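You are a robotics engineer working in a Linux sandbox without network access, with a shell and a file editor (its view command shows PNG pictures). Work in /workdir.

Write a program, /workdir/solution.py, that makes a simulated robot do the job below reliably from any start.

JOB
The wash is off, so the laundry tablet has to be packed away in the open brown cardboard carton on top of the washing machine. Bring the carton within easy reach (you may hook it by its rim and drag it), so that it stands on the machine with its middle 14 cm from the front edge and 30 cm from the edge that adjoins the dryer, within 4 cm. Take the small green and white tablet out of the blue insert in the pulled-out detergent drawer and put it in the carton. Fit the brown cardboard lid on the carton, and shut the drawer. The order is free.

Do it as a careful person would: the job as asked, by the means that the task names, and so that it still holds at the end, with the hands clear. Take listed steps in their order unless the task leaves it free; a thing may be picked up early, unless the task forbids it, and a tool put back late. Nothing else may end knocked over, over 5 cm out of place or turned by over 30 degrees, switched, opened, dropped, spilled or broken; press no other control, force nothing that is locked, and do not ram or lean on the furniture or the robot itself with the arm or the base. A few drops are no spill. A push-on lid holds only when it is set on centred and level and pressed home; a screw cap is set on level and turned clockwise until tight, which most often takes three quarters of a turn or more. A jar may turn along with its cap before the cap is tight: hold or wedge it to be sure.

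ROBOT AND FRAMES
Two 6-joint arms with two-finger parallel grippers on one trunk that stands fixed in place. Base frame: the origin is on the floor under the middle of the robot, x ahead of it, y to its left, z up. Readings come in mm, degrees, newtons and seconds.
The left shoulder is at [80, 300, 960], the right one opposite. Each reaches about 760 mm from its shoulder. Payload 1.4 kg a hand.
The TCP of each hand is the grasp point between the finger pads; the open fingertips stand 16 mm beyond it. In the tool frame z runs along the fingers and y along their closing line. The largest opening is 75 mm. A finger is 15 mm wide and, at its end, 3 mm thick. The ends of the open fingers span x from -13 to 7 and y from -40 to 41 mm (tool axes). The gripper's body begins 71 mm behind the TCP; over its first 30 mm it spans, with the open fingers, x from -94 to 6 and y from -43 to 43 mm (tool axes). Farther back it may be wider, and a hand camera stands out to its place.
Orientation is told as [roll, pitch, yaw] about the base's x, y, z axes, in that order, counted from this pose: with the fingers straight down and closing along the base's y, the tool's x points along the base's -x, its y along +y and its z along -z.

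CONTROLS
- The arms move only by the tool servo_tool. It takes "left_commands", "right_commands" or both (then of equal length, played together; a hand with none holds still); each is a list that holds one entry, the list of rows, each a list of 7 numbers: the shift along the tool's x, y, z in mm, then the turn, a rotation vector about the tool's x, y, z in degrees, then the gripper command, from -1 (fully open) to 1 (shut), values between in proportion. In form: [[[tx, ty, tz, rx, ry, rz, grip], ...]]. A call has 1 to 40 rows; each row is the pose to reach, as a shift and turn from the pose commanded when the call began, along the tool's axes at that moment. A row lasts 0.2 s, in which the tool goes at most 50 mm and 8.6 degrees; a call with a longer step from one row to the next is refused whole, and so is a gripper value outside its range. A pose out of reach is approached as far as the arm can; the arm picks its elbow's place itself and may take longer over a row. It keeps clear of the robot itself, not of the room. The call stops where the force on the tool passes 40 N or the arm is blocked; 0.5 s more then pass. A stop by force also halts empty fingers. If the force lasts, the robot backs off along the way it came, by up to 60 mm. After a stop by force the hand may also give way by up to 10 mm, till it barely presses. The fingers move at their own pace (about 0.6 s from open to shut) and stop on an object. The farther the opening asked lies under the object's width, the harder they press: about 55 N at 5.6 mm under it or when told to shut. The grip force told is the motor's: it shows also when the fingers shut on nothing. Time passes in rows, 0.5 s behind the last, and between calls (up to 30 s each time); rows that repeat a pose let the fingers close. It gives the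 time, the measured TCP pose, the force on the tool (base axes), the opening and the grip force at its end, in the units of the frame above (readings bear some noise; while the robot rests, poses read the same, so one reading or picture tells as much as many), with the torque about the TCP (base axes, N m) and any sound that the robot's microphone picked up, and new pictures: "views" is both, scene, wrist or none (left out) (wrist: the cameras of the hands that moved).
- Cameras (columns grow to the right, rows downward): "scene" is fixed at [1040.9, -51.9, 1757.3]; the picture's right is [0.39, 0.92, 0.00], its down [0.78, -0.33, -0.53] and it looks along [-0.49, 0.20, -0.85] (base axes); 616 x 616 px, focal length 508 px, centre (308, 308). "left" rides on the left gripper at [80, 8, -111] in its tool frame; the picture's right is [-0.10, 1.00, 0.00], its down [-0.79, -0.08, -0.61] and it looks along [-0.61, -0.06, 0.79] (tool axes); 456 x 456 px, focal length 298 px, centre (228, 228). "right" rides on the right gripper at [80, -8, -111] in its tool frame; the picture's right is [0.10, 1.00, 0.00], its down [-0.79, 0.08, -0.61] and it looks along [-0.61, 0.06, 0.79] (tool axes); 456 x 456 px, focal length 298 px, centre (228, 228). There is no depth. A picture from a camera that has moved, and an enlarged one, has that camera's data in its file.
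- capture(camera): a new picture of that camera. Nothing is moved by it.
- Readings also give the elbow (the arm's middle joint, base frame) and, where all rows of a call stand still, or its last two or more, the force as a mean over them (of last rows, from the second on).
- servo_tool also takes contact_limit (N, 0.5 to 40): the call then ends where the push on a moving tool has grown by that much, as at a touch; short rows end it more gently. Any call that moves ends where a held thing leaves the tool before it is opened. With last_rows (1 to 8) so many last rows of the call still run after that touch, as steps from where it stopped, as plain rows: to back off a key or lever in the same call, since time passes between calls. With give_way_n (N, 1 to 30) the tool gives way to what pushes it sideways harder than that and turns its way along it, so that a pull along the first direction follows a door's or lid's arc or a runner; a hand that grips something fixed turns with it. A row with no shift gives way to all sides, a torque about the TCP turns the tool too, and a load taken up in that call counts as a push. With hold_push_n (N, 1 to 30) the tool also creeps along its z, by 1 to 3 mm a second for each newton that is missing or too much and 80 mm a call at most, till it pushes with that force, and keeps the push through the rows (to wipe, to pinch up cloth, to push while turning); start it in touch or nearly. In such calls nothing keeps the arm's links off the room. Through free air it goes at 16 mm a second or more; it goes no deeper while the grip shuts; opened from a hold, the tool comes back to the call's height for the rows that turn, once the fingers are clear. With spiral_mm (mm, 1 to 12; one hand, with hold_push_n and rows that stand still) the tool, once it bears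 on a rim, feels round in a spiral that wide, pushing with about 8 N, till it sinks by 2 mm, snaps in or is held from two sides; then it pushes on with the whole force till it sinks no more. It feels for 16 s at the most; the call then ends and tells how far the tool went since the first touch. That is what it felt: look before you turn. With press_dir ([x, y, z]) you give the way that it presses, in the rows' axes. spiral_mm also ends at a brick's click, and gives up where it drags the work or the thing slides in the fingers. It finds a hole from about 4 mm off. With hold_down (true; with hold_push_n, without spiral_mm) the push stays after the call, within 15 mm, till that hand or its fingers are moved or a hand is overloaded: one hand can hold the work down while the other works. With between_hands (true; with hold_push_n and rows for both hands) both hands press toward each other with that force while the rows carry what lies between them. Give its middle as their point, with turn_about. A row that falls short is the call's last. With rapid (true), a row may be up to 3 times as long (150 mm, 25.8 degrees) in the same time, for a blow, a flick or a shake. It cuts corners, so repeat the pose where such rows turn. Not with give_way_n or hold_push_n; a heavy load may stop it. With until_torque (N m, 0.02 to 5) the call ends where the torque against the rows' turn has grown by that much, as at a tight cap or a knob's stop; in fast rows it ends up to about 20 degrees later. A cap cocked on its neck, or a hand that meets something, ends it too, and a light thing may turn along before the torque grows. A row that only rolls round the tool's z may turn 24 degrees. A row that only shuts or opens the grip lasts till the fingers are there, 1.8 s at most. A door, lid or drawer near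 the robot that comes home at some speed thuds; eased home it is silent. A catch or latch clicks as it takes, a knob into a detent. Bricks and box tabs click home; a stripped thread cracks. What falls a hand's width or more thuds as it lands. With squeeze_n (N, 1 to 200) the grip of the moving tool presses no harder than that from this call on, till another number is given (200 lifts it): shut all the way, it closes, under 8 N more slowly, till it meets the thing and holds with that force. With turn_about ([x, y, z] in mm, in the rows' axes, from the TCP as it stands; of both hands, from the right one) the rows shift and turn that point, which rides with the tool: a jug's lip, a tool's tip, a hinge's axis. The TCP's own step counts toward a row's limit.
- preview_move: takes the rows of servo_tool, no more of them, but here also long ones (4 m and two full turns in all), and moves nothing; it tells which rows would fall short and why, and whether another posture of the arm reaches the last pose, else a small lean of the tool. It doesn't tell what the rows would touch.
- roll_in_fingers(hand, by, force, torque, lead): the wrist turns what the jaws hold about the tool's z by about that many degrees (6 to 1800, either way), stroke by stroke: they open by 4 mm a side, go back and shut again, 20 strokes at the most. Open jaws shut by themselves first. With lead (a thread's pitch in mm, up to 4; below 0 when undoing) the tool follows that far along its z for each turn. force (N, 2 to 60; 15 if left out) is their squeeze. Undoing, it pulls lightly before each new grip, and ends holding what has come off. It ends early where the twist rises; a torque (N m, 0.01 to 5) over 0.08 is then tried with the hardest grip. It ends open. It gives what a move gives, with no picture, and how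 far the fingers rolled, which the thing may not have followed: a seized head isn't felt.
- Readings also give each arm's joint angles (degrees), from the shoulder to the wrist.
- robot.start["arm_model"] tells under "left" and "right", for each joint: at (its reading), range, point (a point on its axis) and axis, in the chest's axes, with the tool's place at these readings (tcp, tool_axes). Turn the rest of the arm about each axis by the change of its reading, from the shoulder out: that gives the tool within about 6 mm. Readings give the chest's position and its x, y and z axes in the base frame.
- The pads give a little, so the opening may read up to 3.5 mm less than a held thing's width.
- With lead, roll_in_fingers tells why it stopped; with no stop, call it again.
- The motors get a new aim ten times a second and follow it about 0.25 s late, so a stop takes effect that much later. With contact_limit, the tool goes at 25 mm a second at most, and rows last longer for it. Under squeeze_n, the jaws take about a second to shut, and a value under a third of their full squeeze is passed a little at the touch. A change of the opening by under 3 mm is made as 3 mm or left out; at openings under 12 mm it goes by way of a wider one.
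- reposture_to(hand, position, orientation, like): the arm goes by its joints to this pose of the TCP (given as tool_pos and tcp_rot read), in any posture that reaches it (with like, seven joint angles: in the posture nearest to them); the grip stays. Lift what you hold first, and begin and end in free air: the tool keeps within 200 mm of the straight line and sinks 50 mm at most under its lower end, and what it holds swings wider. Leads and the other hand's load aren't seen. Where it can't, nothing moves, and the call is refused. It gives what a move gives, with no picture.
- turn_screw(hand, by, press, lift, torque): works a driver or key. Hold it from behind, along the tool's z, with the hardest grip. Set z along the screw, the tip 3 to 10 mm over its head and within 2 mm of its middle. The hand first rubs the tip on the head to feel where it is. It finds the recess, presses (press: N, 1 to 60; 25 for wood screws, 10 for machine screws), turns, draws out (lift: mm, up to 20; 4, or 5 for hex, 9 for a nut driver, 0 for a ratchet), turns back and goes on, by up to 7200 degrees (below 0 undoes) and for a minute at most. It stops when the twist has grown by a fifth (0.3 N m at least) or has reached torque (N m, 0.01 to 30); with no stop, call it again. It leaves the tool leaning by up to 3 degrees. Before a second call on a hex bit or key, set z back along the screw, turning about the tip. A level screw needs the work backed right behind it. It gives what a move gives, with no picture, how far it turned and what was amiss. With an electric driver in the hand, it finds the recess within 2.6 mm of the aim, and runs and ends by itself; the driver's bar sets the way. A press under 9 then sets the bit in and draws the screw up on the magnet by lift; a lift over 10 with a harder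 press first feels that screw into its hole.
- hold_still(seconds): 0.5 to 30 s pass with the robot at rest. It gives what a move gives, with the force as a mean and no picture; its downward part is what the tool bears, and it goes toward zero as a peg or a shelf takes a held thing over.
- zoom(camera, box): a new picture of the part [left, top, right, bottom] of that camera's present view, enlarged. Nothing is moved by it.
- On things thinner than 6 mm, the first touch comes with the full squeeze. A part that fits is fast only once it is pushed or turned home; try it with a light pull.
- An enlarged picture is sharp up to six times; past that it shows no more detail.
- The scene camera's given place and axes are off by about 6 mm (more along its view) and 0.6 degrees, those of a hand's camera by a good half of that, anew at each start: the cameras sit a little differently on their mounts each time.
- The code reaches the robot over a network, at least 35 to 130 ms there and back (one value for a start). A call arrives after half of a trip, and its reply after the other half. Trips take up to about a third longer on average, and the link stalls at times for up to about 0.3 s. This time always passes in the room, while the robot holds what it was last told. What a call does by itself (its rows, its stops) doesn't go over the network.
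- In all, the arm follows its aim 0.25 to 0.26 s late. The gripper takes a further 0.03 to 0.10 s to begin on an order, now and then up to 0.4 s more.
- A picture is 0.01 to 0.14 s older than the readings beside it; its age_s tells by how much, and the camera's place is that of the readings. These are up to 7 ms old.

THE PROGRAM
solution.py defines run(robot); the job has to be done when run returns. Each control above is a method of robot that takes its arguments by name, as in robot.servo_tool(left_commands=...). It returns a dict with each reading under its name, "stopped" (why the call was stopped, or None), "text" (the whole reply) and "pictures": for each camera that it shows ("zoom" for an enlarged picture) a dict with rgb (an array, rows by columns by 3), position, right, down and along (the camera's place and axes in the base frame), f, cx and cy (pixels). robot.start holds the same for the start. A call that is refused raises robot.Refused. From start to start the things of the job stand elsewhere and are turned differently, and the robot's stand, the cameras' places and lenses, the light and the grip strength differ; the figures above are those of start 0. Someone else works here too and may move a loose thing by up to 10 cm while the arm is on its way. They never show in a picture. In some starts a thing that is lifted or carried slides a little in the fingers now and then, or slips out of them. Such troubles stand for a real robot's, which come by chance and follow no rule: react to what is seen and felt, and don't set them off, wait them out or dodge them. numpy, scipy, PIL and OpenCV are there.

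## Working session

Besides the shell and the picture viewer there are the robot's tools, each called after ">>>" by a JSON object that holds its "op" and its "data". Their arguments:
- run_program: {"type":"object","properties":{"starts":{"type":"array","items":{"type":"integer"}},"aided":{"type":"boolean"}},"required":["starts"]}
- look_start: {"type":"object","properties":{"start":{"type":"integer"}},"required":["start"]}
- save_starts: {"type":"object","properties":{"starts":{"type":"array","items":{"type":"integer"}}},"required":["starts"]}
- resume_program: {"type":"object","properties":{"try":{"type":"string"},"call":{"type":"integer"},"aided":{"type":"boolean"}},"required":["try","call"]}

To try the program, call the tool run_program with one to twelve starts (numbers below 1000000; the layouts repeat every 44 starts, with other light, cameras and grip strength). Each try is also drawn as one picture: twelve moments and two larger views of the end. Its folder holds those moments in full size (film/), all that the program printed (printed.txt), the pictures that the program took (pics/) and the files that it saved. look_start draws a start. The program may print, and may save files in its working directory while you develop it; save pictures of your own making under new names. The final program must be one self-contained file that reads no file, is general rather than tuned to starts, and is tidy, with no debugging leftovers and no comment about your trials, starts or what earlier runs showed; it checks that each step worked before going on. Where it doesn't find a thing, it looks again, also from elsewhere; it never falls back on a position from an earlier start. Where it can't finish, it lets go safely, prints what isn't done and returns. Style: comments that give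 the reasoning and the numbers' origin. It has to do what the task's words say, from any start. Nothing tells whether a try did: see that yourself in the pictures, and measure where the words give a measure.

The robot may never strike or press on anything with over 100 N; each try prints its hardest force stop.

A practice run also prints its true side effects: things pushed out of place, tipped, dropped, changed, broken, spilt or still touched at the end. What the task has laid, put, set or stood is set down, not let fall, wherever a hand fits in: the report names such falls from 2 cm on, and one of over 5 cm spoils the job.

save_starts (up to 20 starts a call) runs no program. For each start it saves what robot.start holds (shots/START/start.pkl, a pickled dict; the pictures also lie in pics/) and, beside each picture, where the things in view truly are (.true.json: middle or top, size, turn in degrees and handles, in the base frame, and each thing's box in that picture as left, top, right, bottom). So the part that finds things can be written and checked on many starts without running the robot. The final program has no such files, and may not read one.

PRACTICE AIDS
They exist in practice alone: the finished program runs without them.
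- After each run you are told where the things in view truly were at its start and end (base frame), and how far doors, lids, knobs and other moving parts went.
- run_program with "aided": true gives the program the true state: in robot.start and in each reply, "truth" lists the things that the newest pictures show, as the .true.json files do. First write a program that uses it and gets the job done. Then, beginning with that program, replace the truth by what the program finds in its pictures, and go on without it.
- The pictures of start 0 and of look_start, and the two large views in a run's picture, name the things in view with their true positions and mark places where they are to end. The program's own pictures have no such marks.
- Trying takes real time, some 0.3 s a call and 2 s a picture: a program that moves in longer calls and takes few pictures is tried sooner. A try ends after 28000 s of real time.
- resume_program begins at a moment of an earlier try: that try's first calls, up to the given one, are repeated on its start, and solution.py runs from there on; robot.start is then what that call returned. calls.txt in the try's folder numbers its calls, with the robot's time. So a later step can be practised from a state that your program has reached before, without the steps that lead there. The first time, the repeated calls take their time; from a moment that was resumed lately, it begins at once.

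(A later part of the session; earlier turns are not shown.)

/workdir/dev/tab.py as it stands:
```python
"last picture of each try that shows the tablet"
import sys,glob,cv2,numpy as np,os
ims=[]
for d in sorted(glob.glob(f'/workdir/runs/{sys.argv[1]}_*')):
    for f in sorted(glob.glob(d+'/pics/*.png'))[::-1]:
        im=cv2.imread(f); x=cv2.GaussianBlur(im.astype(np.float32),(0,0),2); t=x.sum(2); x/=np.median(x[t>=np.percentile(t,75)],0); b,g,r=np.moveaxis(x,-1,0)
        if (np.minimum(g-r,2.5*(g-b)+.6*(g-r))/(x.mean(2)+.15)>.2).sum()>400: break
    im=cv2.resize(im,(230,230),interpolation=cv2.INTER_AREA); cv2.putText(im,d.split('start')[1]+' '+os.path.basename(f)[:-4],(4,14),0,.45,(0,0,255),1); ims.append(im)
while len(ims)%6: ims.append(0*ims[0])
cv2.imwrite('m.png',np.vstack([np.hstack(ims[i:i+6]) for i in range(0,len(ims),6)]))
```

```bash
cd /workdir/dev; cmp ../solution.py ../runs/077_start572/solution.py && echo "same as tested"; python3 tab.py 077 | tail -3
python3 - <<'E'
import numpy as np
B=(635,-257)
A=lambda x,y:(x+179,y+238)
R={587:(B,(638,-244)),621:(B,(638,-276)),630:(B,(632,-267)),631:(B,(634,-257)),565:(A(454,-108),(653,127)),566:(A(454,-108),(624,142)),567:(A(454,-58),(631,185)),568:(A(504,-58),(679,200)),569:(A(504,-108),(674,147)),570:(A(454,-8),(633,230)),571:(A(454,-8),(648,233)),572:(A(404,-58),(589,182))}
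print({k:round(float(np.hypot(*np.subtract(*v)))) for k,v in R.items()})
E
grep -n "^import\|^from" ../solution.py; grep -n -i "open(\|pickle\|truth\|imread\|imwrite\|\.save(\|np\.load\|TODO\|debug\|trial\|earlier run\|start [0-9]" ../solution.py; sed -n 1,22p ../solution.py; grep -v "servo_tool$\|capture$\|zoom$" ../runs/077_start630/calls.txt | head; cat ../runs/077_start630/printed.txt
```

```text
same as tested
{587: 13, 621: 19, 630: 10, 631: 1, 565: 20, 566: 15, 567: 5, 568: 20, 569: 19, 570: 0, 571: 15, 572: 6}
20:import itertools
21:from collections import namedtuple
22:from contextlib import contextmanager, suppress
24:import cv2
25:import numpy as np
26:from scipy.ndimage import gaussian_filter1d
27:from scipy.spatial.transform import Rotation
"""Pack the laundry tablet away in the carton on the washing machine.

The scene camera finds the machine, the carton, the lid, the soap and the tablet by fitting
their outlines to the picture.  Every hand pose is then chosen by a search over a kinematic
and a collision model of the arms, so nothing depends on where the robot stands.  The arms'
readings are off by up to 20 mm at the fingertips, so before each touch the hand's own camera
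fits the same outlines and the aim is corrected by the difference.  After each step the scene
is looked at anew, and the next step follows from what is seen: that is both the check of the
last one and the answer to a slip, or to a thing that someone else has moved.

The lid is wider than the grip and lies closed side up.  It is therefore slid part way over an
edge of the machine and taken there between its top and the foot of its skirt.  It has only 1 mm
of play on the carton, less than the soft arms can keep to, so the carton itself guides it: the
lid is laid on overhanging toward the hand, drawn sideways against one wall till its skirt falls
over the other too, and then pushed home like a sliding lid.

Lengths are in mm and angles in degrees.  A pose is a 4 x 4 matrix; stacks of them are worked
on at once.
"""
import itertools
from collections import namedtuple
from contextlib import contextmanager, suppress
Setback: the finger has slipped on the lid
Done.
```

View /workdir/dev/m.png

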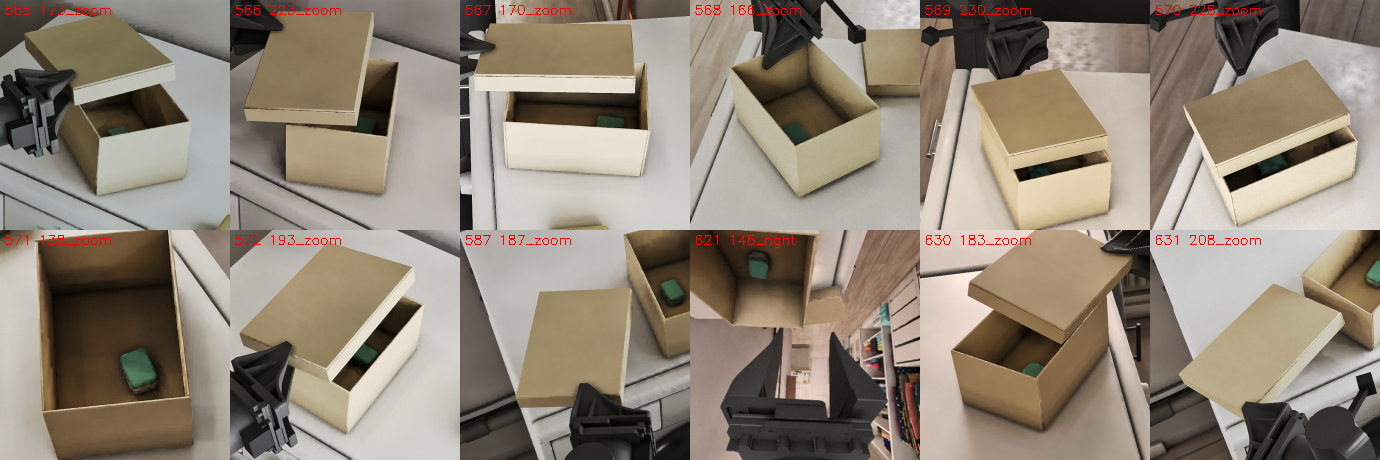

